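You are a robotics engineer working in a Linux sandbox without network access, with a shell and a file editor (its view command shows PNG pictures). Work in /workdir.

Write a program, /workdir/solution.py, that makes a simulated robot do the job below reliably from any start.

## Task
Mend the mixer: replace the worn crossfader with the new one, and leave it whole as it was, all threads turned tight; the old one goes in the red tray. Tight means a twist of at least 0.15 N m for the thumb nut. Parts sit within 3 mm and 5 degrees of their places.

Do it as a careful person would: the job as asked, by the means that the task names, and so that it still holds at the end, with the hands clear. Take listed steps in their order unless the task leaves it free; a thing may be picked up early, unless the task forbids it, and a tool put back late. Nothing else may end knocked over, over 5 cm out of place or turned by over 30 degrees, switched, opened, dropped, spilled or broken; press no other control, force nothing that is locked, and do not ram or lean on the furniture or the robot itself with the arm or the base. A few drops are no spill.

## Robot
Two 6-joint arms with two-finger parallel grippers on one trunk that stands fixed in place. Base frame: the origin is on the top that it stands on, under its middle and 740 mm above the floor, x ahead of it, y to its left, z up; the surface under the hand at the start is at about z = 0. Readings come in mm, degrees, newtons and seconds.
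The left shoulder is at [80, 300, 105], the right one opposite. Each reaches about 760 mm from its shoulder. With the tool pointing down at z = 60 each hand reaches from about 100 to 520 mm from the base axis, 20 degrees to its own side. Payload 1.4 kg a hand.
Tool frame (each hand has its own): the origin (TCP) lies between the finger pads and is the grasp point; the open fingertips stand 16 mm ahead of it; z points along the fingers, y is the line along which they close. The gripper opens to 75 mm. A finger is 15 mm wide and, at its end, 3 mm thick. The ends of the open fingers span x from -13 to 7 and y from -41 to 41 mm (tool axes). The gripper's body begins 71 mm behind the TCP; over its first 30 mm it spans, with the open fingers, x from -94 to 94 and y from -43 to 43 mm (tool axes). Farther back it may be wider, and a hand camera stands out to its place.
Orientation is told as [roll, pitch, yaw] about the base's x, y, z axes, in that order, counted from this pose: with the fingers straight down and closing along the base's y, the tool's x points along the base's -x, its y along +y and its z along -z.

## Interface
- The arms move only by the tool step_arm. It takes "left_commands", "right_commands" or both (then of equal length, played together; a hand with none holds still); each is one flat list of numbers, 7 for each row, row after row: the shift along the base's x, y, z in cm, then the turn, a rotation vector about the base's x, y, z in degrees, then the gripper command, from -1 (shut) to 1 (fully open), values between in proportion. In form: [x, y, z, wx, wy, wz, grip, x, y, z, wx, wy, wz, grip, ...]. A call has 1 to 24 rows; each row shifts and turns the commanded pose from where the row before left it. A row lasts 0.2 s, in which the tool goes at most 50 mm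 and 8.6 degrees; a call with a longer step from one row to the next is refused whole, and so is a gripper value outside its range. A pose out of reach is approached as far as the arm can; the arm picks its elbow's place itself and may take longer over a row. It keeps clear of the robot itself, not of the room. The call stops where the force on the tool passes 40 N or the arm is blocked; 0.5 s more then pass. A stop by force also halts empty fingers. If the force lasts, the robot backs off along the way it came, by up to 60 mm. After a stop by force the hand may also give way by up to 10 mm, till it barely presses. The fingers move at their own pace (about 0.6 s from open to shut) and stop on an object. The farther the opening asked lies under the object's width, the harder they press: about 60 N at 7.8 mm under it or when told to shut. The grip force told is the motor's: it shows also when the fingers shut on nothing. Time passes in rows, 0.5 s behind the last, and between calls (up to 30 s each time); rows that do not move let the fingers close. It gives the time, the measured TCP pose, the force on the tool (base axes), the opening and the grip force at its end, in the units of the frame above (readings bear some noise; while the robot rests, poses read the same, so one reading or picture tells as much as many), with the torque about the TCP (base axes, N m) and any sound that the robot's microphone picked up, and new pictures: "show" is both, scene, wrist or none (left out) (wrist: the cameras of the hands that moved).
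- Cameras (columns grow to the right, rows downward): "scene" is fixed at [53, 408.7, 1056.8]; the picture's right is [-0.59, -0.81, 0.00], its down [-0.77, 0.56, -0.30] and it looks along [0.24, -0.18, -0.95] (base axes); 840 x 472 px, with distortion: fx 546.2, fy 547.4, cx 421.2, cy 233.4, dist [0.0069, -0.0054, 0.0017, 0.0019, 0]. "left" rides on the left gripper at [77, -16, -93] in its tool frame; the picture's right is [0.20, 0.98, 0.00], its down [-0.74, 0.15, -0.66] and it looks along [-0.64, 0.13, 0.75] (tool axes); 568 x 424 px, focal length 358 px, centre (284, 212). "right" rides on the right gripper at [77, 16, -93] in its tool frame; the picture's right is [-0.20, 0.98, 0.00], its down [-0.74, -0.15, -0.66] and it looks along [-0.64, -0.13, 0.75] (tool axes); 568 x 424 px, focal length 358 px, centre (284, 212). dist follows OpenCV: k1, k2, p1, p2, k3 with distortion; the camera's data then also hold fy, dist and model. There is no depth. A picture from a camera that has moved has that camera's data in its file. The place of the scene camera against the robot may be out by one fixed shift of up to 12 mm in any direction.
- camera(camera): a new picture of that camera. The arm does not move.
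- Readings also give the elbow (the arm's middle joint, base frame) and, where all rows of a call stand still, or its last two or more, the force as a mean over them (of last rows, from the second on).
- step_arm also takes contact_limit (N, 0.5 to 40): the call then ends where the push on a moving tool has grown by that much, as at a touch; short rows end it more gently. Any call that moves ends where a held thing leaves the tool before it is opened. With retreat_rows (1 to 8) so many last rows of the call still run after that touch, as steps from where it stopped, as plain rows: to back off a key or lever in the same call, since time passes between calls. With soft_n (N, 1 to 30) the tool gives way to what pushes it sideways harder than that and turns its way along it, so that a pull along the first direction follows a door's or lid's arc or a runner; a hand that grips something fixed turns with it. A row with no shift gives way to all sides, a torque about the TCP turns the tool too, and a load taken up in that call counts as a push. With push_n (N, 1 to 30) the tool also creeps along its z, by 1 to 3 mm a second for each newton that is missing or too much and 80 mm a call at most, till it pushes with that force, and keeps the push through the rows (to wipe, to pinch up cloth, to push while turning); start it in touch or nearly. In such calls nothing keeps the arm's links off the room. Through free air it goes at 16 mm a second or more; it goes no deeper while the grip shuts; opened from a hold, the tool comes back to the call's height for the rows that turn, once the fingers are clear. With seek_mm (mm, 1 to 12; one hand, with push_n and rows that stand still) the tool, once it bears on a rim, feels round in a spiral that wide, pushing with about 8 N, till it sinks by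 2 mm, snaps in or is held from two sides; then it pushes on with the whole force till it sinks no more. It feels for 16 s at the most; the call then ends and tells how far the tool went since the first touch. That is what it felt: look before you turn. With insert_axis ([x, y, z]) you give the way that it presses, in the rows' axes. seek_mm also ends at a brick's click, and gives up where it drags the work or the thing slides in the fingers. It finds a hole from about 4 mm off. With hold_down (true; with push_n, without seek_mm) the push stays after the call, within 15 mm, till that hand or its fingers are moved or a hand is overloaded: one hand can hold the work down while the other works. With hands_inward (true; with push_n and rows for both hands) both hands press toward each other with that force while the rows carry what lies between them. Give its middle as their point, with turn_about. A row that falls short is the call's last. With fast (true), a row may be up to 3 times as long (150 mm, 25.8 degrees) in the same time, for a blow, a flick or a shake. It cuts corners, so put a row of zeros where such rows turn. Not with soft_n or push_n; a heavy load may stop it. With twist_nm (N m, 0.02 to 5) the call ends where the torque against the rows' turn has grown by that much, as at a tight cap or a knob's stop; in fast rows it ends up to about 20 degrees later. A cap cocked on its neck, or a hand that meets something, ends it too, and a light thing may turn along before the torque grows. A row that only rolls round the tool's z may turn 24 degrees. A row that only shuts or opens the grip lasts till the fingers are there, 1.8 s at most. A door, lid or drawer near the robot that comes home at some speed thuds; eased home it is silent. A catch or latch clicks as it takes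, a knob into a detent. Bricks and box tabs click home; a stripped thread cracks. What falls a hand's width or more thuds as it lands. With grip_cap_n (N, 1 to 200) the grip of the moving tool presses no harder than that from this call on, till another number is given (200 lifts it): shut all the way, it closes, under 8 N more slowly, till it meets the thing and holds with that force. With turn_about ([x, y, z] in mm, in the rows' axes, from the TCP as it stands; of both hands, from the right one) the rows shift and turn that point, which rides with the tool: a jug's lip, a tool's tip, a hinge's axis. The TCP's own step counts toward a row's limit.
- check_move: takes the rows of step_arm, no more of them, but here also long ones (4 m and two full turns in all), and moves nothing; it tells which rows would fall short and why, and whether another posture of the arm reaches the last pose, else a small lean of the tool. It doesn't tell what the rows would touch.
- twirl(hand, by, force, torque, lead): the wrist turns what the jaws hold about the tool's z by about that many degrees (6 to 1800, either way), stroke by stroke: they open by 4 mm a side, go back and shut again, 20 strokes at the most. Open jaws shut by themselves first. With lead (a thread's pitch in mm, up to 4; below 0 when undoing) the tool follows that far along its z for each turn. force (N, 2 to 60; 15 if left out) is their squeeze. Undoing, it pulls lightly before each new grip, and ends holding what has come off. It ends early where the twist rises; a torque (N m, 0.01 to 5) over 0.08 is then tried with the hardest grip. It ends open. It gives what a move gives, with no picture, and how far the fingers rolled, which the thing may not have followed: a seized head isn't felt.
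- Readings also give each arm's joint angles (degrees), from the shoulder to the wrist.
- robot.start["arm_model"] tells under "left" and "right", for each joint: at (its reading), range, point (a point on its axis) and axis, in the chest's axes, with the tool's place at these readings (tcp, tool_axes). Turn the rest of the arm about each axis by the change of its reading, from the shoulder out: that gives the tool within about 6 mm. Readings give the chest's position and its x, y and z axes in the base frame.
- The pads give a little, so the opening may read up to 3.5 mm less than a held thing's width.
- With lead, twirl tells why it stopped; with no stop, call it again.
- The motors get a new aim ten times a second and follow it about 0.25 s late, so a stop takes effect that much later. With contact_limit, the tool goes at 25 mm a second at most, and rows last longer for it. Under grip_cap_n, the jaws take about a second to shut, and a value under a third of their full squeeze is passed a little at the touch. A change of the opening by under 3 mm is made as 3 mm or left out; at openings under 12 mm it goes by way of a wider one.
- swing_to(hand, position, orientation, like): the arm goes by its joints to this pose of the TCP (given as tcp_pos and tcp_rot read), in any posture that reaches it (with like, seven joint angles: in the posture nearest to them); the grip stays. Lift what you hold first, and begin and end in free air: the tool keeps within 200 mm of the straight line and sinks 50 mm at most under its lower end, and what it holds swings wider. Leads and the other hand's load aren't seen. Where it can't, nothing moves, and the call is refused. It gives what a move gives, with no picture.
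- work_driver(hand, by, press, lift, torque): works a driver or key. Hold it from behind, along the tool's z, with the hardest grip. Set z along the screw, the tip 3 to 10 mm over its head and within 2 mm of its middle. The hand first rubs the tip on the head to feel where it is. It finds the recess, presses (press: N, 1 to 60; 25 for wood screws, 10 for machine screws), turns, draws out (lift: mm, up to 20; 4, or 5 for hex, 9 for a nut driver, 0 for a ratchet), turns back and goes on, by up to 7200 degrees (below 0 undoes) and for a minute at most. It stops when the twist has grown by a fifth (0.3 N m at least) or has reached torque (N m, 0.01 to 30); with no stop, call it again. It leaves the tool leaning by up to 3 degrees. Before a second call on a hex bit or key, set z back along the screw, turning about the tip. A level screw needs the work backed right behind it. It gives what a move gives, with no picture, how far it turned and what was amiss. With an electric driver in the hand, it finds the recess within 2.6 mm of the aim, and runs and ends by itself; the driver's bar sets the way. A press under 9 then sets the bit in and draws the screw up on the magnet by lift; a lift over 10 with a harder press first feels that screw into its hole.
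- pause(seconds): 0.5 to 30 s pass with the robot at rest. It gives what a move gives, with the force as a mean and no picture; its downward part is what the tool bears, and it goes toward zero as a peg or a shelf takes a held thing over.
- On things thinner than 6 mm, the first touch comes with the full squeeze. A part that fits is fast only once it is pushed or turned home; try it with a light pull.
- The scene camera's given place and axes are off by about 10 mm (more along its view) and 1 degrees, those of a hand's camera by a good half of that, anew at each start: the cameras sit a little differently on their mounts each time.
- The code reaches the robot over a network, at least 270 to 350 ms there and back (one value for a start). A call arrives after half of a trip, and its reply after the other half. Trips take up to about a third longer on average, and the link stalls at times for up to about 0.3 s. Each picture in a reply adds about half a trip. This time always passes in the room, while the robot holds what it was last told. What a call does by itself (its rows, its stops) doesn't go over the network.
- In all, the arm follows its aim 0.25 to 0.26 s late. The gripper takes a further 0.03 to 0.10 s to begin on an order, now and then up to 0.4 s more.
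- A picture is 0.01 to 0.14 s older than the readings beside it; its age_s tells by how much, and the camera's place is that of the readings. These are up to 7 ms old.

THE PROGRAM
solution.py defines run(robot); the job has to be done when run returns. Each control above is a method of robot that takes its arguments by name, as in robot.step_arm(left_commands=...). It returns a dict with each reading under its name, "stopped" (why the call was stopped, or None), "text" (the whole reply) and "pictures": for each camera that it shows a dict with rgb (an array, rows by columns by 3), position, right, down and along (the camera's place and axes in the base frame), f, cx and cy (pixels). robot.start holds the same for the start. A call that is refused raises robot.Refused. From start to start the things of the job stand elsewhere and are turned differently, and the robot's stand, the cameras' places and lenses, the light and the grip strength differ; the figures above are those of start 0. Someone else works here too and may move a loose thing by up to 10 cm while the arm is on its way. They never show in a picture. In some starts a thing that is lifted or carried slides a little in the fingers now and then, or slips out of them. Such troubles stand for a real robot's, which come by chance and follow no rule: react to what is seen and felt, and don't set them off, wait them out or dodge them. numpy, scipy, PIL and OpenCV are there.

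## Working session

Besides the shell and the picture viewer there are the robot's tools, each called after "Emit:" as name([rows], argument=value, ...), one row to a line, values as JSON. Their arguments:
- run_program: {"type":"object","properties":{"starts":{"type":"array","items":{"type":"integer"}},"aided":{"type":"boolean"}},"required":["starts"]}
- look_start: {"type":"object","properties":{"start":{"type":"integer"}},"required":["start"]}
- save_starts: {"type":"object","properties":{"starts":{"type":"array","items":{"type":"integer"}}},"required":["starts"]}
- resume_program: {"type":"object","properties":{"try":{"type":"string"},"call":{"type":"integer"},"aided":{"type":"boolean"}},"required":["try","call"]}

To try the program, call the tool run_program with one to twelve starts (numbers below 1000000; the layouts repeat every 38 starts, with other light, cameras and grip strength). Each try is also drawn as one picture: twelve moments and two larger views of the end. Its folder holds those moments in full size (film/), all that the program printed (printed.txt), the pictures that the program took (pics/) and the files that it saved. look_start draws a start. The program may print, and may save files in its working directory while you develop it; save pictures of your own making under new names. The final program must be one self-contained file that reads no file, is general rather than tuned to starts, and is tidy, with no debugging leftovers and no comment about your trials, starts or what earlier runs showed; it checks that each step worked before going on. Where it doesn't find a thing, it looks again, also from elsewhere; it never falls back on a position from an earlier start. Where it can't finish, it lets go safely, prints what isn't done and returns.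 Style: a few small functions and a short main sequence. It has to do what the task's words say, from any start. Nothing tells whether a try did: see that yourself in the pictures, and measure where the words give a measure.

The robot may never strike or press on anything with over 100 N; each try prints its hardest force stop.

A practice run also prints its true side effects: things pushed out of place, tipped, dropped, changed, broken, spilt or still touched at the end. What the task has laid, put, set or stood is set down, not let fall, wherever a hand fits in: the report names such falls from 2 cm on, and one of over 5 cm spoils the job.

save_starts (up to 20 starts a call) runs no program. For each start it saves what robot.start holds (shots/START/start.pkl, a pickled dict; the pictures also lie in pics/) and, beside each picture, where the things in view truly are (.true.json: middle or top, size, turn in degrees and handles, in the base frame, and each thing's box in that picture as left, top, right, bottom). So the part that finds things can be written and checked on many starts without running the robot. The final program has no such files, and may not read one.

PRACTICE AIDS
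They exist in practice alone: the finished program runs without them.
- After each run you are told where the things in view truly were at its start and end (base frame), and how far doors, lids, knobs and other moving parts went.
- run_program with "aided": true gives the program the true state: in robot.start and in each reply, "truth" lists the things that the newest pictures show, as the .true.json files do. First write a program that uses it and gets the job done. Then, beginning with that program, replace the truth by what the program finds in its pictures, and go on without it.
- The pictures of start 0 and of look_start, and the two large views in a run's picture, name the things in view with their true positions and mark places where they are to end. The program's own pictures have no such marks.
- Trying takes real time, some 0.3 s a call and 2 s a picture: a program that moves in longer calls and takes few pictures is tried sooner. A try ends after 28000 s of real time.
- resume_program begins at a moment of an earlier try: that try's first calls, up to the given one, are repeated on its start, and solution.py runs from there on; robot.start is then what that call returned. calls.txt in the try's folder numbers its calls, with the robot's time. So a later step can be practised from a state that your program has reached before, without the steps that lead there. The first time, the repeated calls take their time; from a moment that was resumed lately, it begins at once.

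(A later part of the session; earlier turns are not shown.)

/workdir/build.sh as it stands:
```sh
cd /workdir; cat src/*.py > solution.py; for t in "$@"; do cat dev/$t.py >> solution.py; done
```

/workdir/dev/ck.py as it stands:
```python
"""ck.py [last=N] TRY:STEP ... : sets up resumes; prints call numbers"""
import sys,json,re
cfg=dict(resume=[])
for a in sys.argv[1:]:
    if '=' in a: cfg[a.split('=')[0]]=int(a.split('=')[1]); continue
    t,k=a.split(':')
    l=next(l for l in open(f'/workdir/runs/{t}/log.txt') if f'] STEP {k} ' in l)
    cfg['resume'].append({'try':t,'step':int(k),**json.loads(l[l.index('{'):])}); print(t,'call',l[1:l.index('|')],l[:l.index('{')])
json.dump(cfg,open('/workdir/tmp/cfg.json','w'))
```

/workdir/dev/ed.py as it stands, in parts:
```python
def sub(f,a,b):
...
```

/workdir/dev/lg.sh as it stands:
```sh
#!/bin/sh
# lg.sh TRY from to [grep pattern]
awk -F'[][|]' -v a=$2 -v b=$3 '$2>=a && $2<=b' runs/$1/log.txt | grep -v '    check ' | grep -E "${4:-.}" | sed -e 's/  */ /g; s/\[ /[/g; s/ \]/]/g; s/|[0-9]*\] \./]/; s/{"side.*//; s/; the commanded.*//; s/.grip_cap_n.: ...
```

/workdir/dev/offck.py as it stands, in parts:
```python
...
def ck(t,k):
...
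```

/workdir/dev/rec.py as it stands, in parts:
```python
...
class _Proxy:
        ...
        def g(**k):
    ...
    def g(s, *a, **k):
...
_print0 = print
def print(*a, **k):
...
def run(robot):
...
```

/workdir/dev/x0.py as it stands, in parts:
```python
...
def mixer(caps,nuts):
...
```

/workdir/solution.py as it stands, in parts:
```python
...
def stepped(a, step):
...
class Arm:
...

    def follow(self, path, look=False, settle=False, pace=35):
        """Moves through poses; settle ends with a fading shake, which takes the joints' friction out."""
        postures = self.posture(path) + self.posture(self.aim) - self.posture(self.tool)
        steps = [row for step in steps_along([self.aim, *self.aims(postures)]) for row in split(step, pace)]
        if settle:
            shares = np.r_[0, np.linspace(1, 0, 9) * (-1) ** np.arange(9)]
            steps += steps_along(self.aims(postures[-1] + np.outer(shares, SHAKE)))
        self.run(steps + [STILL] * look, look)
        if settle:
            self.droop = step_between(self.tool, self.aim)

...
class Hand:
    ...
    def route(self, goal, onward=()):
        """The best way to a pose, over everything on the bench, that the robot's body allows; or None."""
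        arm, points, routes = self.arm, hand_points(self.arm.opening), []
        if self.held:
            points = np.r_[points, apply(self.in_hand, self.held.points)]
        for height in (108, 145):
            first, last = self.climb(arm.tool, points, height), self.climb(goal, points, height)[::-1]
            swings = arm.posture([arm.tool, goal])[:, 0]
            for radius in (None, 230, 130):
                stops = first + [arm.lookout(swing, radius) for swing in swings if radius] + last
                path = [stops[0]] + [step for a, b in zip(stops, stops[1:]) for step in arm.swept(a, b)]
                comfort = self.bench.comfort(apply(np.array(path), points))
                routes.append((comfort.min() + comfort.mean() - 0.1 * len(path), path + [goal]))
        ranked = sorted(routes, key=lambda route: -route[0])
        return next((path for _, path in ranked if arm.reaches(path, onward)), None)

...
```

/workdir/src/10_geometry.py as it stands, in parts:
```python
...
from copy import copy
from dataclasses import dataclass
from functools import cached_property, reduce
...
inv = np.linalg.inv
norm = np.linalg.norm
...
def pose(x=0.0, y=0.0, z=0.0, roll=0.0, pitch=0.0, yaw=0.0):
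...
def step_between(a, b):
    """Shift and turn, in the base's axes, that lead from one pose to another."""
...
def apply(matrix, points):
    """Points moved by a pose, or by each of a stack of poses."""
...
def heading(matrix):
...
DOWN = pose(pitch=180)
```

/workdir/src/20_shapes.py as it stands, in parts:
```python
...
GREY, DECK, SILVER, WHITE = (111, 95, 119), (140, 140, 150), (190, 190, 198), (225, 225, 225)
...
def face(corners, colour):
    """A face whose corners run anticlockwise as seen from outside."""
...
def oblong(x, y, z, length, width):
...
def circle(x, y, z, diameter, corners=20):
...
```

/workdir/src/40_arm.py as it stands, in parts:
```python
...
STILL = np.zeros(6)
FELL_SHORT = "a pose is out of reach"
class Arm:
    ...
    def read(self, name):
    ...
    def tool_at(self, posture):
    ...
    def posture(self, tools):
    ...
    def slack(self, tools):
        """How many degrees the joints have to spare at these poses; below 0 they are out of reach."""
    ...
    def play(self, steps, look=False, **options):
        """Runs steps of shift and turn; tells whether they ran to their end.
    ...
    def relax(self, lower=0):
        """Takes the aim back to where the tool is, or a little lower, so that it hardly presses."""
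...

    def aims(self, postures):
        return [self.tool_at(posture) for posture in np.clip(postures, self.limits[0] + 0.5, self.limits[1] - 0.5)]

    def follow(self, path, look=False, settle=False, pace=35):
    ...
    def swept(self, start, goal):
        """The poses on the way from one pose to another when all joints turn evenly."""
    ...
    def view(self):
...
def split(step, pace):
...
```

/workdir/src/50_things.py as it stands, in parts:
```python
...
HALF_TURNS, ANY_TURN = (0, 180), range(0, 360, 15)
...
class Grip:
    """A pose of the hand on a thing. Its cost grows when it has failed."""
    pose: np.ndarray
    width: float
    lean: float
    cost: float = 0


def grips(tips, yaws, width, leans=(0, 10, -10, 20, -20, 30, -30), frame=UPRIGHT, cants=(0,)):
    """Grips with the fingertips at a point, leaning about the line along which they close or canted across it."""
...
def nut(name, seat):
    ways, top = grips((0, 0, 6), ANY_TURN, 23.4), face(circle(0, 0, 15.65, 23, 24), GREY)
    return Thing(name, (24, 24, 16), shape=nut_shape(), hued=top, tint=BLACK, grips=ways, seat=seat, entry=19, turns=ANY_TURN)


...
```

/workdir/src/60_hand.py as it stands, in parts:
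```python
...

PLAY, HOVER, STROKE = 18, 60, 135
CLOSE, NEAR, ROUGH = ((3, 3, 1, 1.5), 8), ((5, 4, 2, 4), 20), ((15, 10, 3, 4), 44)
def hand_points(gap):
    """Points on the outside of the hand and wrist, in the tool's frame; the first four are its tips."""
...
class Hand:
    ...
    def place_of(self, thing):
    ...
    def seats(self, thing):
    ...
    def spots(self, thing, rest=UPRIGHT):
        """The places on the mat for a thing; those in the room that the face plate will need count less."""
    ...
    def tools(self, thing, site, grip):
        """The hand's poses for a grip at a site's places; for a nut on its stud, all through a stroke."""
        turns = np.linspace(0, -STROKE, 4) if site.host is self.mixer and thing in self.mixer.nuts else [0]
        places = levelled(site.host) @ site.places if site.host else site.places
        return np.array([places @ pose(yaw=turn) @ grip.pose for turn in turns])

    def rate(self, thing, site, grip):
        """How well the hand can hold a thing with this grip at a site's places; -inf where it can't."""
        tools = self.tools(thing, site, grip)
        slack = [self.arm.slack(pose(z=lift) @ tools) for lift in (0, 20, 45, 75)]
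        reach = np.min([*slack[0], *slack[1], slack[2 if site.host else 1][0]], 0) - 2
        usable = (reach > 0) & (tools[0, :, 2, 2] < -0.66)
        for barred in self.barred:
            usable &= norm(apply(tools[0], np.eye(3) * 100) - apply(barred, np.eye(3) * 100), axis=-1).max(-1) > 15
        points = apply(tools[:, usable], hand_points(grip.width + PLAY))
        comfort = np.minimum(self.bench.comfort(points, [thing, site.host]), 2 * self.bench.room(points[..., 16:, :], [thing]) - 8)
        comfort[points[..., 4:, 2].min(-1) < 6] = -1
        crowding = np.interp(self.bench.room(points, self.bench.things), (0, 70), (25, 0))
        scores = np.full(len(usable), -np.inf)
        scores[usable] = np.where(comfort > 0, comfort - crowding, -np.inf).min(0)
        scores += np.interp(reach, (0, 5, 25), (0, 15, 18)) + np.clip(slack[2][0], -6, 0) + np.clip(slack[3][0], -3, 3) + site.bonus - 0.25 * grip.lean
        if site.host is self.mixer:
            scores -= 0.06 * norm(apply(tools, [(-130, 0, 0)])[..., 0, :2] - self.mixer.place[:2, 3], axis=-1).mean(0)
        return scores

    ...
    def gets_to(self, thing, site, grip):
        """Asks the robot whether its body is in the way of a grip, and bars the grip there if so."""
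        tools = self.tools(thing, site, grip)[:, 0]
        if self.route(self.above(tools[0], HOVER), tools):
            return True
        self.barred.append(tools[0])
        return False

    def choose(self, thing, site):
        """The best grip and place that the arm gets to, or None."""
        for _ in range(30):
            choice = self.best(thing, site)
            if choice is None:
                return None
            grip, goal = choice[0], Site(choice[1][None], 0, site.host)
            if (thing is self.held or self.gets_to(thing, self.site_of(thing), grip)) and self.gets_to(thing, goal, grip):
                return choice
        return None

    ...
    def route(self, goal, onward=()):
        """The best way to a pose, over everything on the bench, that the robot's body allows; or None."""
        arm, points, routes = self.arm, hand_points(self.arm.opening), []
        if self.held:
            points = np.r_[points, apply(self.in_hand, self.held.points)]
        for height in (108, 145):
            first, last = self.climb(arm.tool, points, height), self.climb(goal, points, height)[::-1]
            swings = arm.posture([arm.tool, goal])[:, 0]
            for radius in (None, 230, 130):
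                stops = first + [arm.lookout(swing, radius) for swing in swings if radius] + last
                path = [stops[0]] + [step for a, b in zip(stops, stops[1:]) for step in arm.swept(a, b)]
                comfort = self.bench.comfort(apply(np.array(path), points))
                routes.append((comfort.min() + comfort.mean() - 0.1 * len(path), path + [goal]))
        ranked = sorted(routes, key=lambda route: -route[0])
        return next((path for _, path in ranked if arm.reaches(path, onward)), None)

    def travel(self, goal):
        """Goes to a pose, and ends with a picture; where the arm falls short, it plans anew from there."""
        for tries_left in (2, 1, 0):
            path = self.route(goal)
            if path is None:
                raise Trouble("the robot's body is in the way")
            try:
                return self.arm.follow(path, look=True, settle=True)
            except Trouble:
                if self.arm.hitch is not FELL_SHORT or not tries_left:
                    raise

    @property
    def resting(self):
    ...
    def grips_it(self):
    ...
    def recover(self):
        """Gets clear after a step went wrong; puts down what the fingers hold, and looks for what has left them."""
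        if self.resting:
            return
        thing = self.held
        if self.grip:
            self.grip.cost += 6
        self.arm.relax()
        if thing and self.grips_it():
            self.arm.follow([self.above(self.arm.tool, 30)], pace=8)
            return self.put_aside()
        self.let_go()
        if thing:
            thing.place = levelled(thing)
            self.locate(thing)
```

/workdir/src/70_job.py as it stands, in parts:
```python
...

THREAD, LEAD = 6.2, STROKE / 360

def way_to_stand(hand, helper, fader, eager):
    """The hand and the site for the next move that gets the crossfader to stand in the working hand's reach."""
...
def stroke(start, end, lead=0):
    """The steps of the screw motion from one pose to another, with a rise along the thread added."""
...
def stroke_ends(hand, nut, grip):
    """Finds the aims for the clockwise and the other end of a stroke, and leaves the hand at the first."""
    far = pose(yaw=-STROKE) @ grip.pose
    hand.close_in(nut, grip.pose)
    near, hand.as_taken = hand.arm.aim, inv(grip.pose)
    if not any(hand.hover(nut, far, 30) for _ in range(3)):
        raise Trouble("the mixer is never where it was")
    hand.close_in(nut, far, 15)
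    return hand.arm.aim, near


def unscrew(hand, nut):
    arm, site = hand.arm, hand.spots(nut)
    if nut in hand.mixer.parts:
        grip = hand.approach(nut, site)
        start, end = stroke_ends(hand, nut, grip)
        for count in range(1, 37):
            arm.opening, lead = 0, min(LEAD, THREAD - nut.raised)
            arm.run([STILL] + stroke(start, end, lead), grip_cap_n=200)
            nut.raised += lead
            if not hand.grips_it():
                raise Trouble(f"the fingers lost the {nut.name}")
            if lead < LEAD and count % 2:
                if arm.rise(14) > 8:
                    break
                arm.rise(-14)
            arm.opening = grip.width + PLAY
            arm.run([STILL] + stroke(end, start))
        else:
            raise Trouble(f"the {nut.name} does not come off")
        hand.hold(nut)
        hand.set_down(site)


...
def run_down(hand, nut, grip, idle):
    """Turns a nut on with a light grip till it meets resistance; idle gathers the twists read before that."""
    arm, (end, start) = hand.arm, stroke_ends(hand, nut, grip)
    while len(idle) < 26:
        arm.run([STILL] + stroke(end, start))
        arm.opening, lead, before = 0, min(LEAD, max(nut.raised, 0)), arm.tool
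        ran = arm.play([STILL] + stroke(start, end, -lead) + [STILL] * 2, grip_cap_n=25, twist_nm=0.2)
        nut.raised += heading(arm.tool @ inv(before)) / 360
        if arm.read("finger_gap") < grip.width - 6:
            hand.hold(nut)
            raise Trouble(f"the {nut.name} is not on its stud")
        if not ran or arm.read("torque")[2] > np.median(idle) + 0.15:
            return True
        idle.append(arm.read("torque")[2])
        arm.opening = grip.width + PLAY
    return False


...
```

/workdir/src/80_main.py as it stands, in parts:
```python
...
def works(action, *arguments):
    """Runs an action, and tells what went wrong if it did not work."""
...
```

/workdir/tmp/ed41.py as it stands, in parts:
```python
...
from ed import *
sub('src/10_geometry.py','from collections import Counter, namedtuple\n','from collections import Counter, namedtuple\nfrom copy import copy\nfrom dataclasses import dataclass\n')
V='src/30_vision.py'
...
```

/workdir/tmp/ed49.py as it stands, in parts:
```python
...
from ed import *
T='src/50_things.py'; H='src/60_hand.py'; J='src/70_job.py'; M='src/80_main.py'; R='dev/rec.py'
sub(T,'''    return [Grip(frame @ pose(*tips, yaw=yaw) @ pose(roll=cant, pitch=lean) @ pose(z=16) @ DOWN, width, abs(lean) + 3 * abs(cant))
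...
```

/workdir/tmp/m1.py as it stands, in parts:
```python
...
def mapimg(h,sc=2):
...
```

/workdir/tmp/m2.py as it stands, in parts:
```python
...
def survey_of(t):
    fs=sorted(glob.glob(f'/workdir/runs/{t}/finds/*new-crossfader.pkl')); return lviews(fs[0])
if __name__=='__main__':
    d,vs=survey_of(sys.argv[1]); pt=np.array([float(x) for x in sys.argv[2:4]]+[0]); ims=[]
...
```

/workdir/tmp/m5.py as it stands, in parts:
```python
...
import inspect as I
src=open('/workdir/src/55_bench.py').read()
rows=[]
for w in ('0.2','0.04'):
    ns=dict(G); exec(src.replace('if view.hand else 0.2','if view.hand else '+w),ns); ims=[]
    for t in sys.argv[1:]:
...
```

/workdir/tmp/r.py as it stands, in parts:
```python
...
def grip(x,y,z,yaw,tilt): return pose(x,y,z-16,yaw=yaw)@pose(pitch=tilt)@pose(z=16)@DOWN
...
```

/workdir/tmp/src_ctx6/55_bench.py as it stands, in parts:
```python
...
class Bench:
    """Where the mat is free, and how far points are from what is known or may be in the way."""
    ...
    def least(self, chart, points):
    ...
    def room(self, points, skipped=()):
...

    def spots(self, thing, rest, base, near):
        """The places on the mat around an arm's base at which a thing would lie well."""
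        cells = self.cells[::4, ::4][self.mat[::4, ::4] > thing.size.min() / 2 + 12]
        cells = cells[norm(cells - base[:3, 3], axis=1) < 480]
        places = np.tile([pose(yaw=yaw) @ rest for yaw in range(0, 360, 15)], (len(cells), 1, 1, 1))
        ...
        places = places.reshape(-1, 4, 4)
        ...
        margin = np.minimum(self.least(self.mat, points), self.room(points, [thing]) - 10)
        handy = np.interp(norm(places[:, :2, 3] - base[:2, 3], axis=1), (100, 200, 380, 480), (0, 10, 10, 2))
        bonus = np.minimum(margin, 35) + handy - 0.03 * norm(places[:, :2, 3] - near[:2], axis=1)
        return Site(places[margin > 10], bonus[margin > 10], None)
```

```bash
cd /workdir && W=200 sh dev/lg.sh 030_start32 310 330 | head -32; grep -h "left the tool" runs/0[23]*/log.txt | wc -l; ls runs/030_start32/pics | tail -8 | tr '\n' ' '; python3 - <<'E'
import cv2
im=cv2.imread('/workdir/runs/030_start32/film.png'); cv2.imwrite('/workdir/tmp/o.png',im[600:])
E
```

```text
[311] l 24 d [292.9 99.4 72.9] [-11.9 15.7 100.] -> [347.8 218.2 144.] [1.2 -12. -95.5] gap 29.6 F [0.7 -1.4 0.8] Tz -0.05 
[312] l 11 d [0. -0. 0.] [0. 0. 0.] -> [348.3 218.4 144.] [0.8 -12. -95.1] gap 29.6 F [-0.9 -0.7 0.9] Tz -0.03 PIC 
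[312|904] track face plate True q=0.72 moved [8.7 6.2 -6.1 0.3 -1.3 -0.2] miss [-84.9 20.6 -90.6]
[313] l 14 d [7.6 11.6 -41.1] [0.4 -1.2 -0.2] -> [356.3 230. 103.2] [2. -11.4 -95.5] gap 29.6 F [0.5 0.6 -0.7] Tz 0.03 PIC 
[313|908] track face plate True q=0.66 moved [-2. 0.7 0.2 0.1 -0. -0.1] miss [-94.9 9.7 -49.6]
[314] l 13 d [-2.3 -4.5 -24.6] [-0. 0.1 -0.1] -> [354.1 226.3 79.] [1.9 -11.4 -95.4] gap 29.6 F [1.5 -0.3 0.9] Tz -0.05 PIC 
[314|912] track face plate True q=0.63 moved [-0.5 1.1 0.1 -0.2 -0.1 0.2] miss [-93.2 14.4 -25.3]
[315] l 1 d [0. 0. 0.] [0. 0. 0.] -> [354. 225.8 79.1] [1.9 -11.2 -95.5] gap 11.6 F [0.1 -0.2 -0.3] Tz -0.03 {cap200} 
[316] l 6 d [0.1 -0.1 55.] [0. 0. 0.] -> [357.9 224.7 126.8] [2.3 -11.3 -95.5] gap 11.6 F [0.2 0.2 -3.3] Tz 0.0 
[317|916] plan face plate w11.6 lean10 to [-200. 140. 0.] roll 79->100
[319] l 24 d [-200.3 -8.2 22.5] [11.2 9.4 53.4] -> [161. 217.4 154.6] [1.1 -0.7 -41.] gap 11.2 F [0.7 0.2 -1.2] Tz -0.04 
[320] l 24 d [-215.9 25.4 5.2] [0.2 0.8 -119.2] -> [153.9 215.4 155.4] [0.1 0.4 -42.4] gap 0.0 F [0.2 2. -1.1] Tz -0.02 STOP stopped in row 1 (left hand): the held thing left the tool
[320|923] PRINT Trouble: stopped in row 1 (left hand): the held thing left the tool
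[321] l 1 d [-0.1 -1.1 -0.2] [-0.2 0. -0.2] -> [153.9 215. 155.1] [0.1 0.3 -42.5] gap 0.0 F [1.4 0.3 1.3] Tz 0.0 
[322] l 1 d [0. 0. 0.] [0. 0. 0.] -> [153.6 214.9 155.2] [0.1 0.3 -42.5] gap 30.0 F [0.5 1. -1.5] Tz -0.05 
[323] l 2 d [0. 0. 0.] [0. 0. 0.] -> [153.6 214.9 155.2] [0.1 0.3 -42.5] gap 30.0 F [-0.3 0.7 -0.6] Tz -0.02 PIC 
[323|927] find face plate 1 None
[325] l 24 d [-76.5 -35.4 -6.6] [-1.3 0.5 -39.3] -> [76.3 178.7 148.7] [-0.6 -0.8 -81.9] gap 75.2 F [-1. -1.2 1.9] Tz -0.02 
[326] l 8 d [0.6 1.9 1.4] [1. -0.7 0.5] -> [77.5 181.8 149.5] [-0.2 0.1 -81.5] gap 75.2 F [-1.7 0.2 -1.] Tz -0.01 PIC 
[326|937] find face plate 1 (array([102.8, 88.9, 6.3]), -141)
[326|937] locate face plate at [102.8 88.9 6.3] up [0. 0. 1.] hd -141 truth [([112.0, 126.0, 60.0], -134.0)]
[326|937] STEP 7 scrap worn crossfader 
[328|937] plan worn crossfader w19.1 lean10 to [495.2 59.8 8.2] roll -1->107
[330] l 24 d [201.3 93.3 -12.5] [-0.4 3.9 75.7] -> [280.7 273.9 139.5] [-0.6 3.1 -6.2] gap 36.8 F [1. -0.1 0.8] Tz -0.03 
8
439_left.json 439_left.png 441_left.json 441_left.png 443_left.json 443_left.png 445_left.json 445_left.png 
```

View /workdir/tmp/o.png

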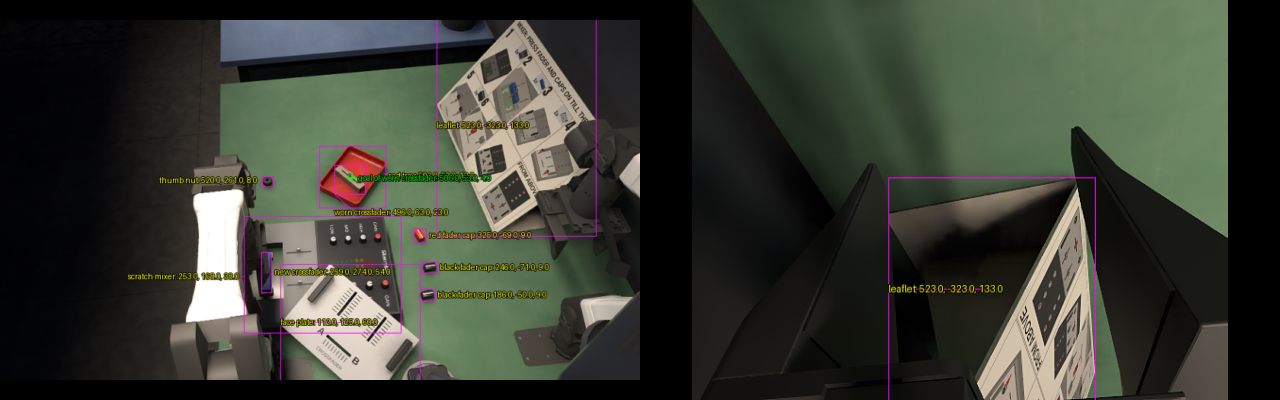

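```bash
cd /workdir && grep -n "left the tool" runs/0[0-3]*/log.txt | grep -v PRINT | cut -c1-170; for r in 0[23]; do :; done; cat > tmp/m7.py <<'E'
import sys; sys.path.insert(0,'/workdir/dev')
from offck import *
h,he,tray,f=ck('030_start32',6); pl=h.mixer.plate
best=max(pl.grips,key=lambda g:-norm((h.place_of(pl)@g.pose)[:3,:3]-(pose(354,226,79,1.9,-11.2,-95.5)@DOWN)[:3,:3])-norm((h.place_of(pl)@g.pose)[:3,3]-(354,226,79))/50)
for t in [(161,217.4,154.6,1.1,-.7,-41)]:
    tool=pose(*t)@DOWN; print(h.arm.posture(tool)); pts=apply(tool@inv(best.pose),pl.points); r=norm(pts[:,:2]-(60,300),axis=1); print(pts[r.argsort()[:4]],np.sort(r)[:4]); print(apply(tool@inv(best.pose),oblong(0,0,0,218,147)))
E
python3 tmp/m7.py; grep -h 'gap' runs/030_*/log.txt | wc -l
```

```text
runs/021_start24/log.txt:217:[158|512]    . r 19 d [-2.2 -4.8  2.3] [  1.8   4.6 135. ] -> [ 277.2 -183.6   97.1] [ -45.    30.1 -111.9] gap 0.0 F [2.8 1.2 1.8] Tz 0.03 {
runs/021_start37/log.txt:264:[186|668]    . r 19 d [  1.7 -15.5  -1.2] [ -2.8  -4.1 135. ] -> [ 503.9 -238.   101.1] [-28.4 -68.7  51.7] gap 0.0 F [-1.3 -0.2  0.6] Tz -0.
runs/021_start37/log.txt:338:[237|859]    . r 19 d [-3.7 -8.3  0.8] [ -4.1  -2.6 135.2] -> [ 469.4 -411.3   94.5] [-28.  -71.  -11.4] gap 0.0 F [ 0.7  0.  -0.8] Tz -0.01 
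runs/030_start32/log.txt:358:[320|923]    . l 24 d [-215.9   25.4    5.2] [   0.2    0.8 -119.2] -> [153.9 215.4 155.4] [  0.1   0.4 -42.4] gap 0.0 F [ 0.2  2.  -1.1] Tz 
[-40.79 -21.57 101.62  99.25  -1.1    0.21]
[[ 90.84 261.96 145.77]
 [108.71 282.53 146.3 ]
 [ 93.03 259.55 165.51]
 [110.9  280.12 166.03]] [48.97 51.75 52.22 54.64]
[[108.71 282.53 146.3 ]
 [-34.25 118.   142.11]
 [ 75.56  23.19 118.36]
 [218.51 187.72 122.54]]
3364
```

```bash
cd /workdir && grep "^\[34[357]|" runs/030_start25/log.txt | grep -o "row 1.*" | cut -c1-200; grep "^\[339|" runs/030_start25/log.txt | head -1| cut -c150-600; python3 - <<'E'
import sys; sys.path.insert(0,'/workdir/dev')
from offck import *
h,he,tray,f=ck('030_start25',8)
for t in [(-133.8,-450,170.6,3.2,3.1,-65),(-132.2,-448.3,171.2,3.8,3.4,-65),(-99.5,-434.9,165,-.6,.5,-94)]: print(h.arm.posture(pose(*t)@DOWN))
E
grep -n "joint" runs/030_start25/calls.txt | head -2 | cut -c1-200
```

```text
row 1 (row 1: joint 4 at its end (1 is at the shoulder); short by 9.0 mm and 2.0 degrees)')]
row 1 (row 1: joint 4 at its end (1 is at the shoulder); short by 9.0 mm and 2.0 degrees)')]
row 1 (row 1: joint 4 at its end (1 is at the shoulder); short by 7.0 mm and 2.0 degrees)')]
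STOP stopped in row 8 (right hand): the arm was blocked (forearm on something outside); the commanded pose is now the measured one 
[-131.74    1.39   80.03  102.74    1.58  -66.6 ]
[-131.71    1.49   79.9   103.45    1.61  -66.53]
[-131.78   -6.03   87.81   98.25    0.78  -37.79]
```

```bash
cd /workdir && cat dev/ed.py && cp -r src tmp/src_ctx7 && cat > tmp/ed51.py <<'E'
import sys; sys.path.insert(0,'/workdir/dev')
from ed import *
sub('55_bench','if view.hand else 0.2','if view.hand else 0.04')
sub('55_bench','''    def spots(self, thing, rest, base, near):
        """The places on the mat around an arm's base at which a thing would lie well."""''','''    def spots(self, thing, rest, base, near):
        """The places on the mat around an arm's base at which a thing would lie well, best near a point."""''')
sub('55_bench','''        handy = np.interp(norm(places[:, :2, 3] - base[:2, 3], axis=1), (100, 200, 380, 480), (0, 10, 10, 2))
        bonus = np.minimum(margin, 35) + handy - 0.03 * norm(places[:, :2, 3] - near[:2], axis=1)
''','''        offsets = (places[:, :2, 3] - base[:2, 3]) @ (1, 1j)
        swings = np.abs(np.angle(offsets / ((near[:2] - base[:2, 3]) @ (1, 1j)), deg=True))
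        handy = np.interp(np.abs(offsets), (100, 200, 380, 480), (0, 10, 10, 2)) - np.interp(swings, (50, 180), (0, 25))
        bonus = np.minimum(margin, 35) + handy - 0.03 * norm(places[:, :2, 3] - near[:2], axis=1)
''')
sub('50_things','''    """A pose of the hand on a thing. Its cost grows when it has failed."""
    pose: np.ndarray
    width: float
    lean: float
    cost: float = 0
''','''    """A pose of the hand on a thing. Its cost grows when it has failed; stroke is how far it turns a nut."""
    pose: np.ndarray
    width: float
    lean: float
    cost: float = 0
    stroke: float = 0
''')
sub('50_things','''    ways, top = grips((0, 0, 6), ANY_TURN, 23.4), face(circle(0, 0, 15.65, 23, 24), GREY)
''','''    ways = [replace(grip, stroke=stroke, cost=cost) for stroke, cost in ((135, 0), (75, 25)) for grip in grips((0, 0, 6), ANY_TURN, 23.4)]
    top = face(circle(0, 0, 15.65, 23, 24), GREY)
''')
sub('10_geometry','from dataclasses import dataclass','from dataclasses import dataclass, replace')
sub('60_hand','PLAY, HOVER, STROKE = 18, 60, 135','PLAY, HOVER = 18, 60')
sub('60_hand','''np.linspace(0, -STROKE, 4) if site.host is self.mixer and thing in self.mixer.nuts else [0]''','''np.linspace(0, -grip.stroke, 4) if site.host is self.mixer and grip.stroke else [0]''')
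sub('60_hand','''slack[2 if site.host else 1][0]], 0) - 2''','''slack[2][0] + 4 if site.host else slack[1][0]], 0) - 2''')
sub('60_hand','''            usable &= norm(apply(tools[0], np.eye(3) * 100) - apply(barred, np.eye(3) * 100), axis=-1).max(-1) > 15
''','''            usable &= norm(apply(tools[[0, -1]], np.eye(3) * 100) - apply(barred, np.eye(3) * 100), axis=-1).max((0, 2)) > 15
''')
sub('60_hand','''        self.barred.append(tools[0])
''','''        self.barred.append(tools[[0, -1], None])
''')
sub('60_hand','''        crowding = np.interp(self.bench.room(points, self.bench.things), (0, 70), (25, 0))
''','''        crowding = np.interp(self.bench.room(points, self.bench.things), (0, 70), (25, 0))
        if not site.host:
            crowding += np.interp(self.bench.least(self.bench.open, points), (-20, 50), (25, 0))
''')
sub('60_hand','''        for _ in range(30):
            choice = self.best''','''        for _ in range(50):
            choice = self.best''')
sub('60_hand','''        arm, points, routes = self.arm, hand_points(self.arm.opening), []
        if self.held:
            points = np.r_[points, apply(self.in_hand, self.held.points)]
''','''        arm, routes = self.arm, []
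        load = apply(self.in_hand, self.held.points) if self.held else np.zeros((1, 3))
        points = np.r_[hand_points(arm.opening), load]
''')
sub('60_hand','''                path = [stops[0]] + [step for a, b in zip(stops, stops[1:]) for step in arm.swept(a, b)]
                comfort = self.bench.comfort(apply(np.array(path), points))
                routes.append((comfort.min() + comfort.mean() - 0.1 * len(path), path + [goal]))
''','''                path = np.array([stops[0]] + [step for a, b in zip(stops, stops[1:]) for step in arm.swept(a, b)])
                off_arm = norm(apply(inv(arm.base) @ path, load)[..., :2], axis=-1).min(-1) - 60
                comfort = np.minimum(self.bench.comfort(apply(path, points)), off_arm)
                routes.append((comfort.min() + comfort.mean() - 0.1 * len(path), [*path, goal]))
''')
sub('40_arm','''    def aims(self, postures):
        return [self.tool_at(posture) for posture in np.clip(postures, self.limits[0] + 0.5, self.limits[1] - 0.5)]
''','''    def aims(self, postures, spare=0.5):
        return [self.tool_at(posture) for posture in np.clip(postures, self.limits[0] + spare, self.limits[1] - spare)]

    def free_joints(self):
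        """Takes a joint that is stuck at its end off it, in one go."""
        if self.slack(self.aim) < 0.5:
            self.play(split(step_between(self.aim, self.aims([self.posture(self.aim)], 4)[0]), 45))
''')
sub('60_hand','''                if self.arm.hitch is not FELL_SHORT or not tries_left:
                    raise
''','''                if self.arm.hitch is not FELL_SHORT or not tries_left:
                    raise
                self.arm.free_joints()
''')
sub('60_hand','''        self.arm.relax()
        if thing and self.grips_it():''','''        self.arm.relax()
        self.arm.free_joints()
        if thing and self.grips_it():''')
sub('70_job','THREAD, LEAD = 6.2, STROKE / 360','THREAD, PITCH = 6.2, 1')
sub('70_job','far = pose(yaw=-STROKE) @ grip.pose','far = pose(yaw=-grip.stroke) @ grip.pose')
sub('70_job','''        for count in range(1, 37):
            arm.opening, lead = 0, min(LEAD, THREAD - nut.raised)
''','''        for count in range(1, 14 * 360 // grip.stroke):
            arm.opening, lead = 0, min(PITCH * grip.stroke / 360, THREAD - nut.raised)
''')
sub('70_job','if lead < LEAD and count % 2:','if nut.raised > THREAD - 0.01 and count % 2:')
sub('70_job','''    while len(idle) < 26:
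        arm.run([STILL] + stroke(end, start))
        arm.opening, lead, before = 0, min(LEAD, max(nut.raised, 0)), arm.tool
''','''    while nut.raised > -3:
        arm.run([STILL] + stroke(end, start))
        arm.opening, lead, before = 0, np.clip(nut.raised, 0, PITCH * grip.stroke / 360), arm.tool
''')
sub('70_job','nut.raised += heading(arm.tool @ inv(before)) / 360','nut.raised += PITCH * heading(arm.tool @ inv(before)) / 360')
E
python3 tmp/ed51.py && cat > tmp/m8.py <<'E'
import sys; sys.path.insert(0,'/workdir/tmp')
from m2 import *
from m1 import mapimg
def fresh(t):
    d,vs=survey_of(t); h,he,tray,f=ck(t,0)
    for x in (h,he): x.bench=Bench(vs,x.bench.things,x.bench.fixtures)
    return h,he,tray,f,d
def dry(t):
    h,he,tray,f,d=fresh(t); m=h.mixer; out=[]; t0=time.time()
    for k in range(5):
        if f.place[2,2]>.9 and h.choose(f,h.seats(f)): break
        w,site=way_to_stand(h,he,f,k>0); c=w.choose(f,site)
        if not c: out.append('NOWAY fader'); break
        f.place=c[1]; out.append(f"{w.arm.side[0]}{c[0].lean}>{c[1][:2,3].round()}")
    for p in m.caps+m.nuts+[m.plate]:
        c=h.choose(p,h.spots(p))
        if not c: out.append('NOWAY '+p.name); continue
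        m.parts.remove(p); p.place=c[1]; h.bench.things.append(p); out.append(f"{p.name[:6]} {c[0].lean}{'/%d'%c[0].stroke if c[0].stroke else ''}")
    for p in [f,m.plate]+m.nuts+m.caps:
        if not h.choose(p,h.seats(p)): out.append('NOBACK '+p.name)
    print(t,round(time.time()-t0),' '.join(out).replace('. ',' ').replace('.]',']'))
    im,P=mapimg(h,1)
    for th in d['truth']:
        if 'centre' in th and not any(k in th['name'] for k in('mixer','plate','nut','cap','fader','tray')):
            cv2.polylines(im,[np.array([P(x) for x in apply(pose(*th['centre'],yaw=th['yaw']),oblong(0,0,0,*th['size'][:2]))])],True,(255,0,255),1)
    im=np.rot90(im[20:340,30:280].transpose(1,0,2),2).copy(); cv2.putText(im,t[9:],(4,14),0,.5,(255,255,255),1); return im
if __name__=='__main__':
    from multiprocessing import Pool
    ims=Pool(2).map(dry,sys.argv[1:]); ims+=[ims[0]*0]*(-len(ims)%4); cv2.imwrite('/workdir/tmp/o.png',np.vstack([np.hstack(ims[i:i+4]) for i in range(0,len(ims),4)]))
E
OMP_NUM_THREADS=1 python3 tmp/m8.py 030_start8 030_start19 030_start21 030_start22 030_start25 030_start31 030_start32 029_start1 029_start12 029_start24 029_start37
```

```text
def sub(f,a,b):
    f='/workdir/'+f; s=open(f).read(); assert s.count(a)==1,(f,a,s.count(a)); open(f,'w').write(s.replace(a,b))
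def between(f,a,b,new):
    f='/workdir/'+f; s=open(f).read(); i=s.index(a); j=s.index(b,i) if b else len(s); open(f,'w').write(s[:i]+new+s[j:])Traceback (most recent call last):
  File "/workdir/tmp/ed51.py", line 3, in <module>
    sub('55_bench','if view.hand else 0.2','if view.hand else 0.04')
    ~~~^^^^^^^^^^^^^^^^^^^^^^^^^^^^^^^^^^^^^^^^^^^^^^^^^^^^^^^^^^^^^
  File "/workdir/dev/ed.py", line 2, in sub
    f='/workdir/'+f; s=open(f).read(); assert s.count(a)==1,(f,a,s.count(a)); open(f,'w').write(s.replace(a,b))
                       ~~~~^^^
FileNotFoundError: [Errno 2] No such file or directory: '/workdir/55_bench'
python3.13: can't open file '/workdir/tmp/m8.py': [Errno 2] No such file or directory
```

View /workdir/tmp/o.png

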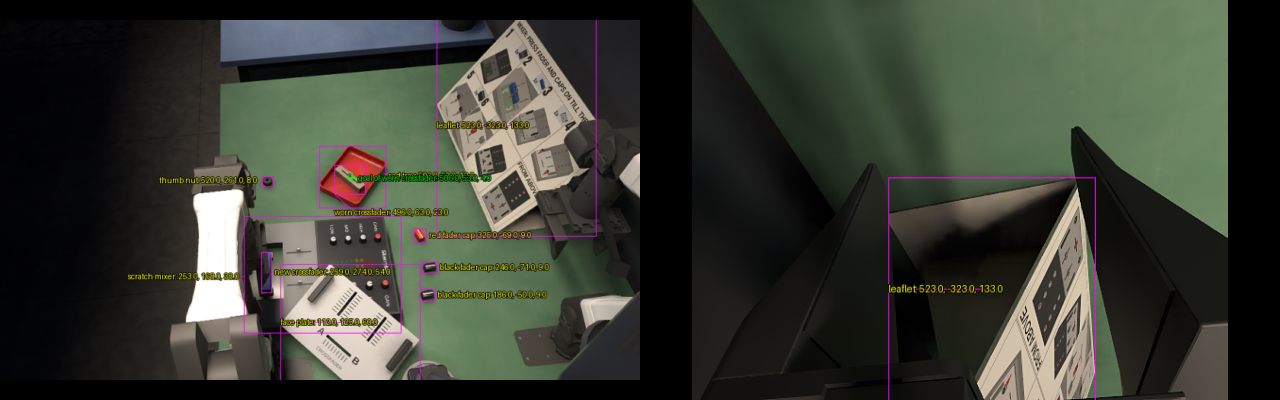

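```bash
cd /workdir && cat > dev/ed.py <<'E'
def _p(f): return '/workdir/'+(f if '/' in f else f'src/{f}.py')
def sub(f,a,b):
    f=_p(f); s=open(f).read(); assert s.count(a)==1,(f,a,s.count(a)); open(f,'w').write(s.replace(a,b))
def between(f,a,b,new):
    f=_p(f); s=open(f).read(); i=s.index(a); j=s.index(b,i) if b else len(s); open(f,'w').write(s[:i]+new+s[j:])
E
python3 tmp/ed51.py; cat > tmp/m8.py <<'E'
import sys; sys.path.insert(0,'/workdir/tmp')
from m2 import *
from m1 import mapimg
def fresh(t):
    d,vs=survey_of(t); h,he,tray,f=ck(t,0)
    for x in (h,he): x.bench=Bench(vs,x.bench.things,x.bench.fixtures)
    return h,he,tray,f,d
def dry(t):
    h,he,tray,f,d=fresh(t); m=h.mixer; out=[]; t0=time.time()
    for k in range(5):
        if f.place[2,2]>.9 and h.choose(f,h.seats(f)): break
        w,site=way_to_stand(h,he,f,k>0); c=w.choose(f,site)
        if not c: out.append('NOWAY fader'); break
        f.place=c[1]; out.append(f"{w.arm.side[0]}{c[0].lean}>{c[1][:2,3].round()}")
    for p in m.caps+m.nuts+[m.plate]:
        c=h.choose(p,h.spots(p))
        if not c: out.append('NOWAY '+p.name); continue
        m.parts.remove(p); p.place=c[1]; h.bench.things.append(p); out.append(f"{p.name[:6]} {c[0].lean}{'/%d'%c[0].stroke if c[0].stroke else ''}")
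    for p in [f,m.plate]+m.nuts+m.caps:
        if not h.choose(p,h.seats(p)): out.append('NOBACK '+p.name)
    print(t,round(time.time()-t0),' '.join(out).replace('. ',' ').replace('.]',']'))
    im,P=mapimg(h,1)
    for th in d['truth']:
        if 'centre' in th and not any(k in th['name'] for k in('mixer','plate','nut','cap','fader','tray')):
            cv2.polylines(im,[np.array([P(x) for x in apply(pose(*th['centre'],yaw=th['yaw']),oblong(0,0,0,*th['size'][:2]))])],True,(255,0,255),1)
    im=np.rot90(im[20:340,30:280].transpose(1,0,2),2).copy(); cv2.putText(im,t[9:],(4,14),0,.5,(255,255,255),1); return im
if __name__=='__main__':
    from multiprocessing import Pool
    ims=Pool(2).map(dry,sys.argv[1:]); ims+=[ims[0]*0]*(-len(ims)%4); cv2.imwrite('/workdir/tmp/o.png',np.vstack([np.hstack(ims[i:i+4]) for i in range(0,len(ims),4)]))
E
OMP_NUM_THREADS=1 python3 tmp/m8.py 030_start8 030_start19 030_start21 030_start22 030_start25 030_start31 030_start32 029_start1 029_start12 029_start24 029_start37
```

```text
030_start21 67 l0>[89 17] l37>[220 -60] left c 0 right  0 red ca 0 left n 0/135 right  0/135 face p 0
030_start22 77 r20>[270  14] r37>[200 -20] left c 0 right  0 red ca 0 left n 20/135 right  10/135 face p 0
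030_start25 101 r65>[311  20] r37>[300  20] left c 0 right  10 red ca 10 left n 20/135 right  10/135 face p 0
030_start31 77 l20>[300 269] l37>[360 260] left c 0 right  0 red ca 10 left n 10/135 right  10/135 face p 0
029_start37 76 r37>[ 320 -480] left c 0 right  0 red ca 20 left n 30/135 right  20/135 face p 10
030_start8 70 r73>[348 -48] r37>[340 -40] left c 0 right  0 red ca 0 left n 10/135 right  0/135 face p 20
030_start19 83 l0>[420 311] l37>[440 220] left c 0 right  20 red ca 0 left n 10/135 right  10/135 face p 0
030_start32 67 l10>[523 311] l37>[-220  120] left c 10 right  10 red ca 0 left n 0/135 right  10/135 face p 0
029_start1 90 l10>[263 451] l37>[260 400] left c 10 right  0 red ca 0 left n 0/135 right  10/135 face p 0
029_start12 68 l0>[172  -8] l37>[220  80] left c 0 right  0 red ca 0 left n 0/135 right  10/135 face p 10
029_start24 50 r37>[ 160 -120] left c 0 right  10 red ca 0 left n 0/135 right  0/135 face p 0
```

View /workdir/tmp/o.png

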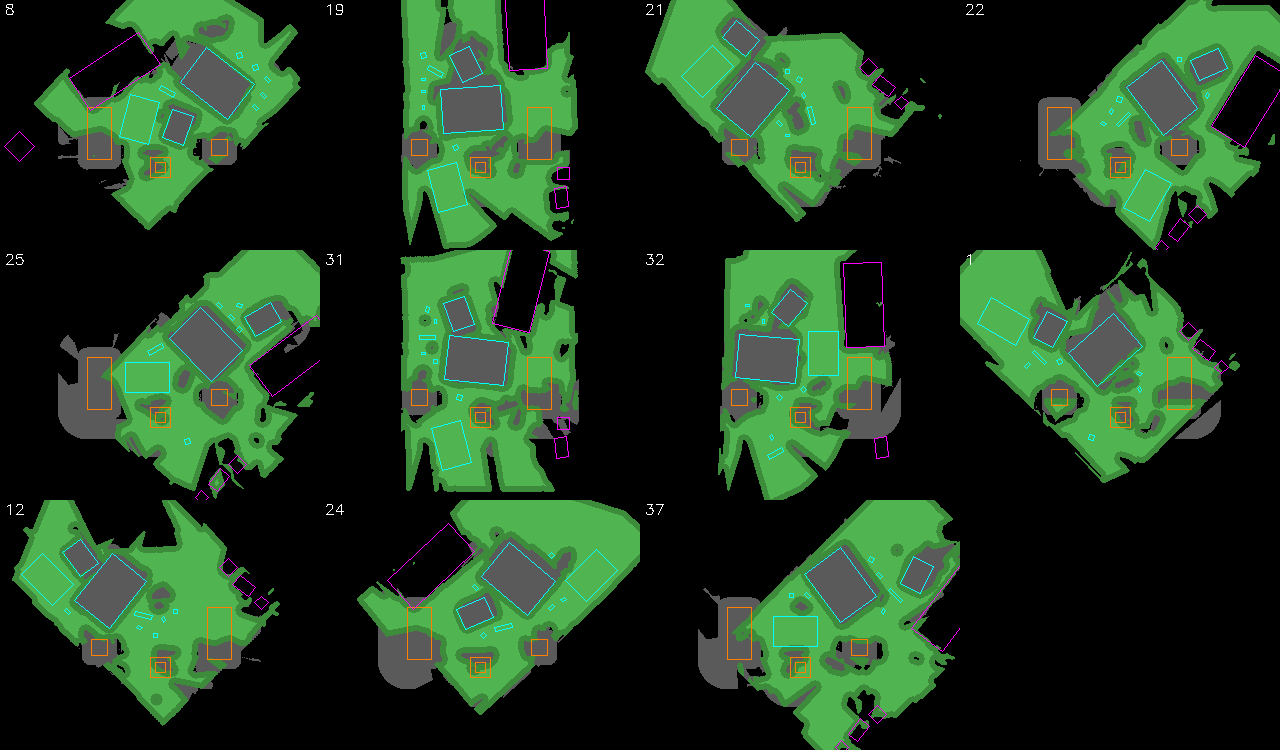

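```bash
cd /workdir && cat > dev/probe25.py <<'E'

def attempt(hands, step, *a):
    h = hands[0]
    h.arm.opening = 37
    _print0(works(h.recover), works(h.rest), h.arm.read('tcp_pos'))
    raise KeyError
E
python3 dev/ck.py 030_start25:8 && sh build.sh rec probe25
```

```text
030_start25 call 331 [331|1034] STEP 8 put_in new crossfader 
```

Emit:
resume_program(try="030_start25", call=339)

```text
start 25: the program ran to its end; ended at 1072 s after 7 calls; force stops 0; side effects: none; picture: runs/032_start25/film.png
truly, at the start (base frame, mm): scratch mixer middle [328.0, -227.0, 38.0], turned 132.0 degrees; face plate middle [383.0, -177.0, 69.0], turned 132.0 degrees; thumb nut middle [475.0, -208.0, 69.0], turned 132.0 degrees; black fader cap middle [380.0, -228.0, 72.0], turned 132.0 degrees; thumb nut middle [361.0, -82.0, 69.0], turned 132.0 degrees; black fader cap middle [332.0, -175.0, 72.0], turned 132.0 degrees; red fader cap middle [407.0, -155.0, 72.0], turned 132.0 degrees; worn crossfader middle [407.0, -155.0, 54.0], turned 132.0 degrees; scrap tray top [451.0, -519.0, 4.0], turned 118.0 degrees; red tray middle [451.0, -519.0, 13.0], turned 118.0 degrees; leaflet middle [269.0, -677.0, 133.0], turned 127.0 degrees
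truly, at the end (base frame, mm): scratch mixer middle [328.0, -227.0, 38.0], turned 132.0 degrees; face plate middle [158.0, 60.0, 11.0], turned -92.0 degrees; new crossfader middle [-169.0, -496.0, 19.0], turned -62.0 degrees; thumb nut middle [519.0, -322.0, 8.0], turned -110.0 degrees; black fader cap middle [295.0, -19.0, 9.0], turned 133.0 degrees; thumb nut middle [521.0, -400.0, 8.0], turned -174.0 degrees; black fader cap middle [460.0, -360.0, 9.0], turned -137.0 degrees; worn crossfader middle [467.0, -520.0, 23.0], turned 107.0 degrees; scrap tray top [471.0, -520.0, 4.0], turned 106.0 degrees; leaflet middle [348.0, -636.0, 133.0], turned 106.0 degrees; red tray middle [471.0, -520.0, 13.0], turned 106.0 degrees
True True [195.8, -302.4, 148.2]
Traceback (most recent call last):
  File "solution.py", line 1675, in run
    try: _run0(_Proxy(robot))
         ~~~~~^^^^^^^^^^^^^^^
  File "solution.py", line 1561, in run
    while steps and attempt(hands, *steps[0]):
                    ~~~~~~~^^^^^^^^^^^^^^^^^^
  File "solution.py", line 1684, in attempt
    raise KeyError
KeyError
```

```bash
cd /workdir && W=200 sh dev/lg.sh 032_start25 0 400 | head; python3 - <<'E'
import cv2,glob,numpy as np
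fs=sorted(glob.glob('/workdir/runs/032_start25/film/*.png')); print([f[-12:] for f in fs])
ims=[cv2.imread(f)[20:380] for f in (fs[-5],fs[-3],fs[-2],fs[-1])]
cv2.imwrite('/workdir/tmp/o.png',np.vstack([np.hstack(ims[:2]),np.hstack(ims[2:])]))
E
```

```text
[331|0] SURVEY right [('mixer', array([329.2, -232.4]), 134), ('red tray', array([445.8, -516.9]), 120), ('new crossfader', array([-168.9, -485.3]), 119), ('left cap', array([301.5, -21.8]), 135), ('r
[332] r 1 d [0. 0. 0.] [0. 0. 0.] -> [-133.8 -450.5 170.8] [3.2 3.1 -65.] gap 37.0 F [-0.1 -0.8 0.7] Tz 0.01 
[333] r 1 d [-16.3 -18.3 -2.6] [-4.4 3.9 0.] -> [-137.6 -453.8 172.] [2.7 2.5 -65.2] gap 37.0 F [3. 3.7 -2.8] Tz 0.04 
[334] r 2 d [0. 0. 0.] [0. 0. 0.] -> [-137.3 -453.6 172.2] [2.8 2.6 -65.1] gap 37.0 F [1.6 2.7 -1.8] Tz 0.02 PIC 
[336] r 24 d [201.2 19.2 -24.4] [-6.6 -0.3 -27.5] -> [50.1 -450.2 148.8] [0. -5. -93.5] gap 37.0 F [-0.6 -1.2 1.5] Tz 0.01 
[337] r 24 d [144.9 147. -0.1] [0. 0. 92.9] -> [196. -302.7 149.2] [0.1 -5. -0.4] gap 37.0 F [0.6 0.3 1.7] Tz -0.03 
[338] r 10 d [-0. 0. -0.] [0. 0. 0.] -> [195.8 -302.4 148.2] [0.2 -4.7 -0.2] gap 37.0 F [-0.1 -0.2 -0.2] Tz 0.02 PIC 
[338|1072] CRASH Traceback (most recent call last):
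 while steps and attempt(hands, *steps[0]):
[338|1072] END cpu 1
['lm/00_0s.png', 'm/01_32s.png', 'm/02_78s.png', '/03_130s.png', '/04_186s.png', '/05_271s.png', '/06_340s.png', '/07_479s.png', '/08_596s.png', '/09_739s.png', '10_1016s.png', '11_1072s.png']
```

View /workdir/tmp/o.png

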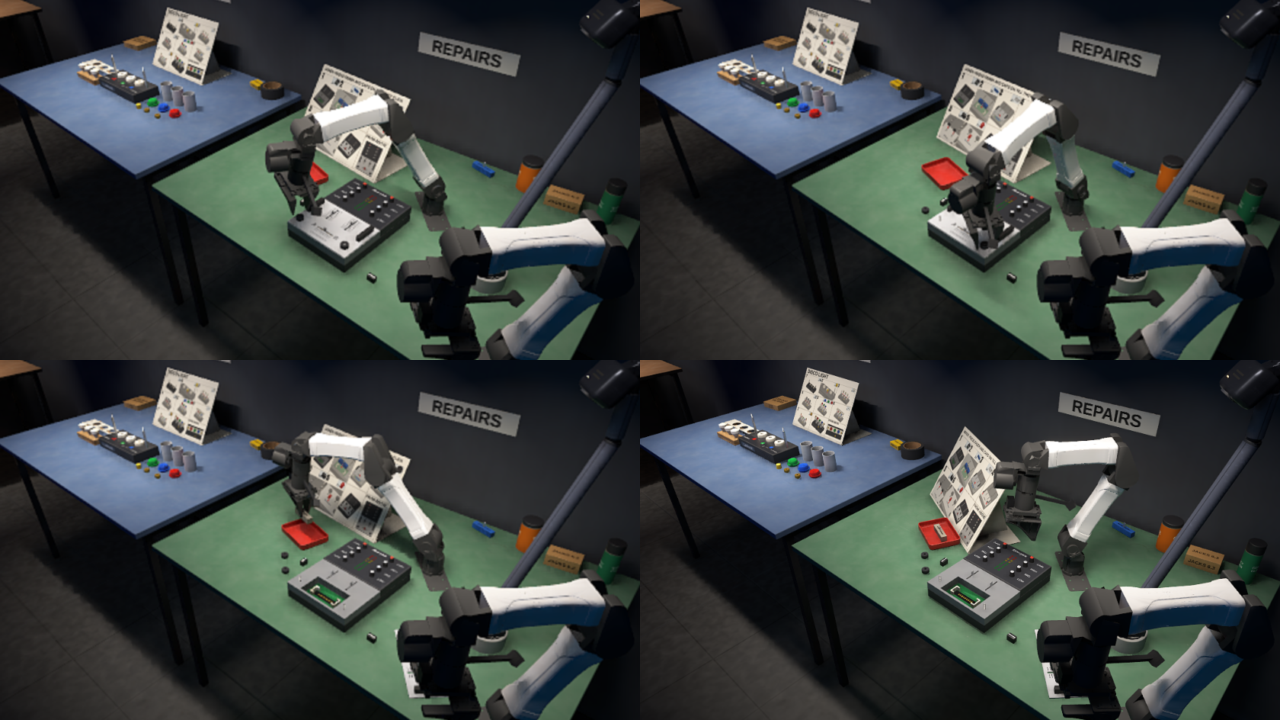

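```bash
cd /workdir && cat > tmp/ed52.py <<'E'
import sys; sys.path.insert(0,'/workdir/dev')
from ed import *
between('40_arm','    def aims(self, postures, spare','    def follow(','''    def free_joints(self):
        """Takes a joint that is stuck at its end off it, by one small turn about the fingertips."""
        if self.slack(self.aim) < 0.5:
            turns = 5 * np.r_[np.eye(6)[3:], -np.eye(6)[3:]]
            self.play([max(turns, key=lambda turn: self.slack(stepped(self.aim, turn)))])

    def aims(self, postures):
        return [self.tool_at(posture) for posture in np.clip(postures, self.limits[0] + 0.5, self.limits[1] - 0.5)]

''')
sub('60_hand','for radius in (None, 230, 130):','for radius in (None, 230, 175, 120):')
E
python3 tmp/ed52.py && python3 dev/ck.py cap=3600 && sh build.sh rec && python3 -c "import ast;ast.parse(open('solution.py').read())"
```

```text
(no output)
```

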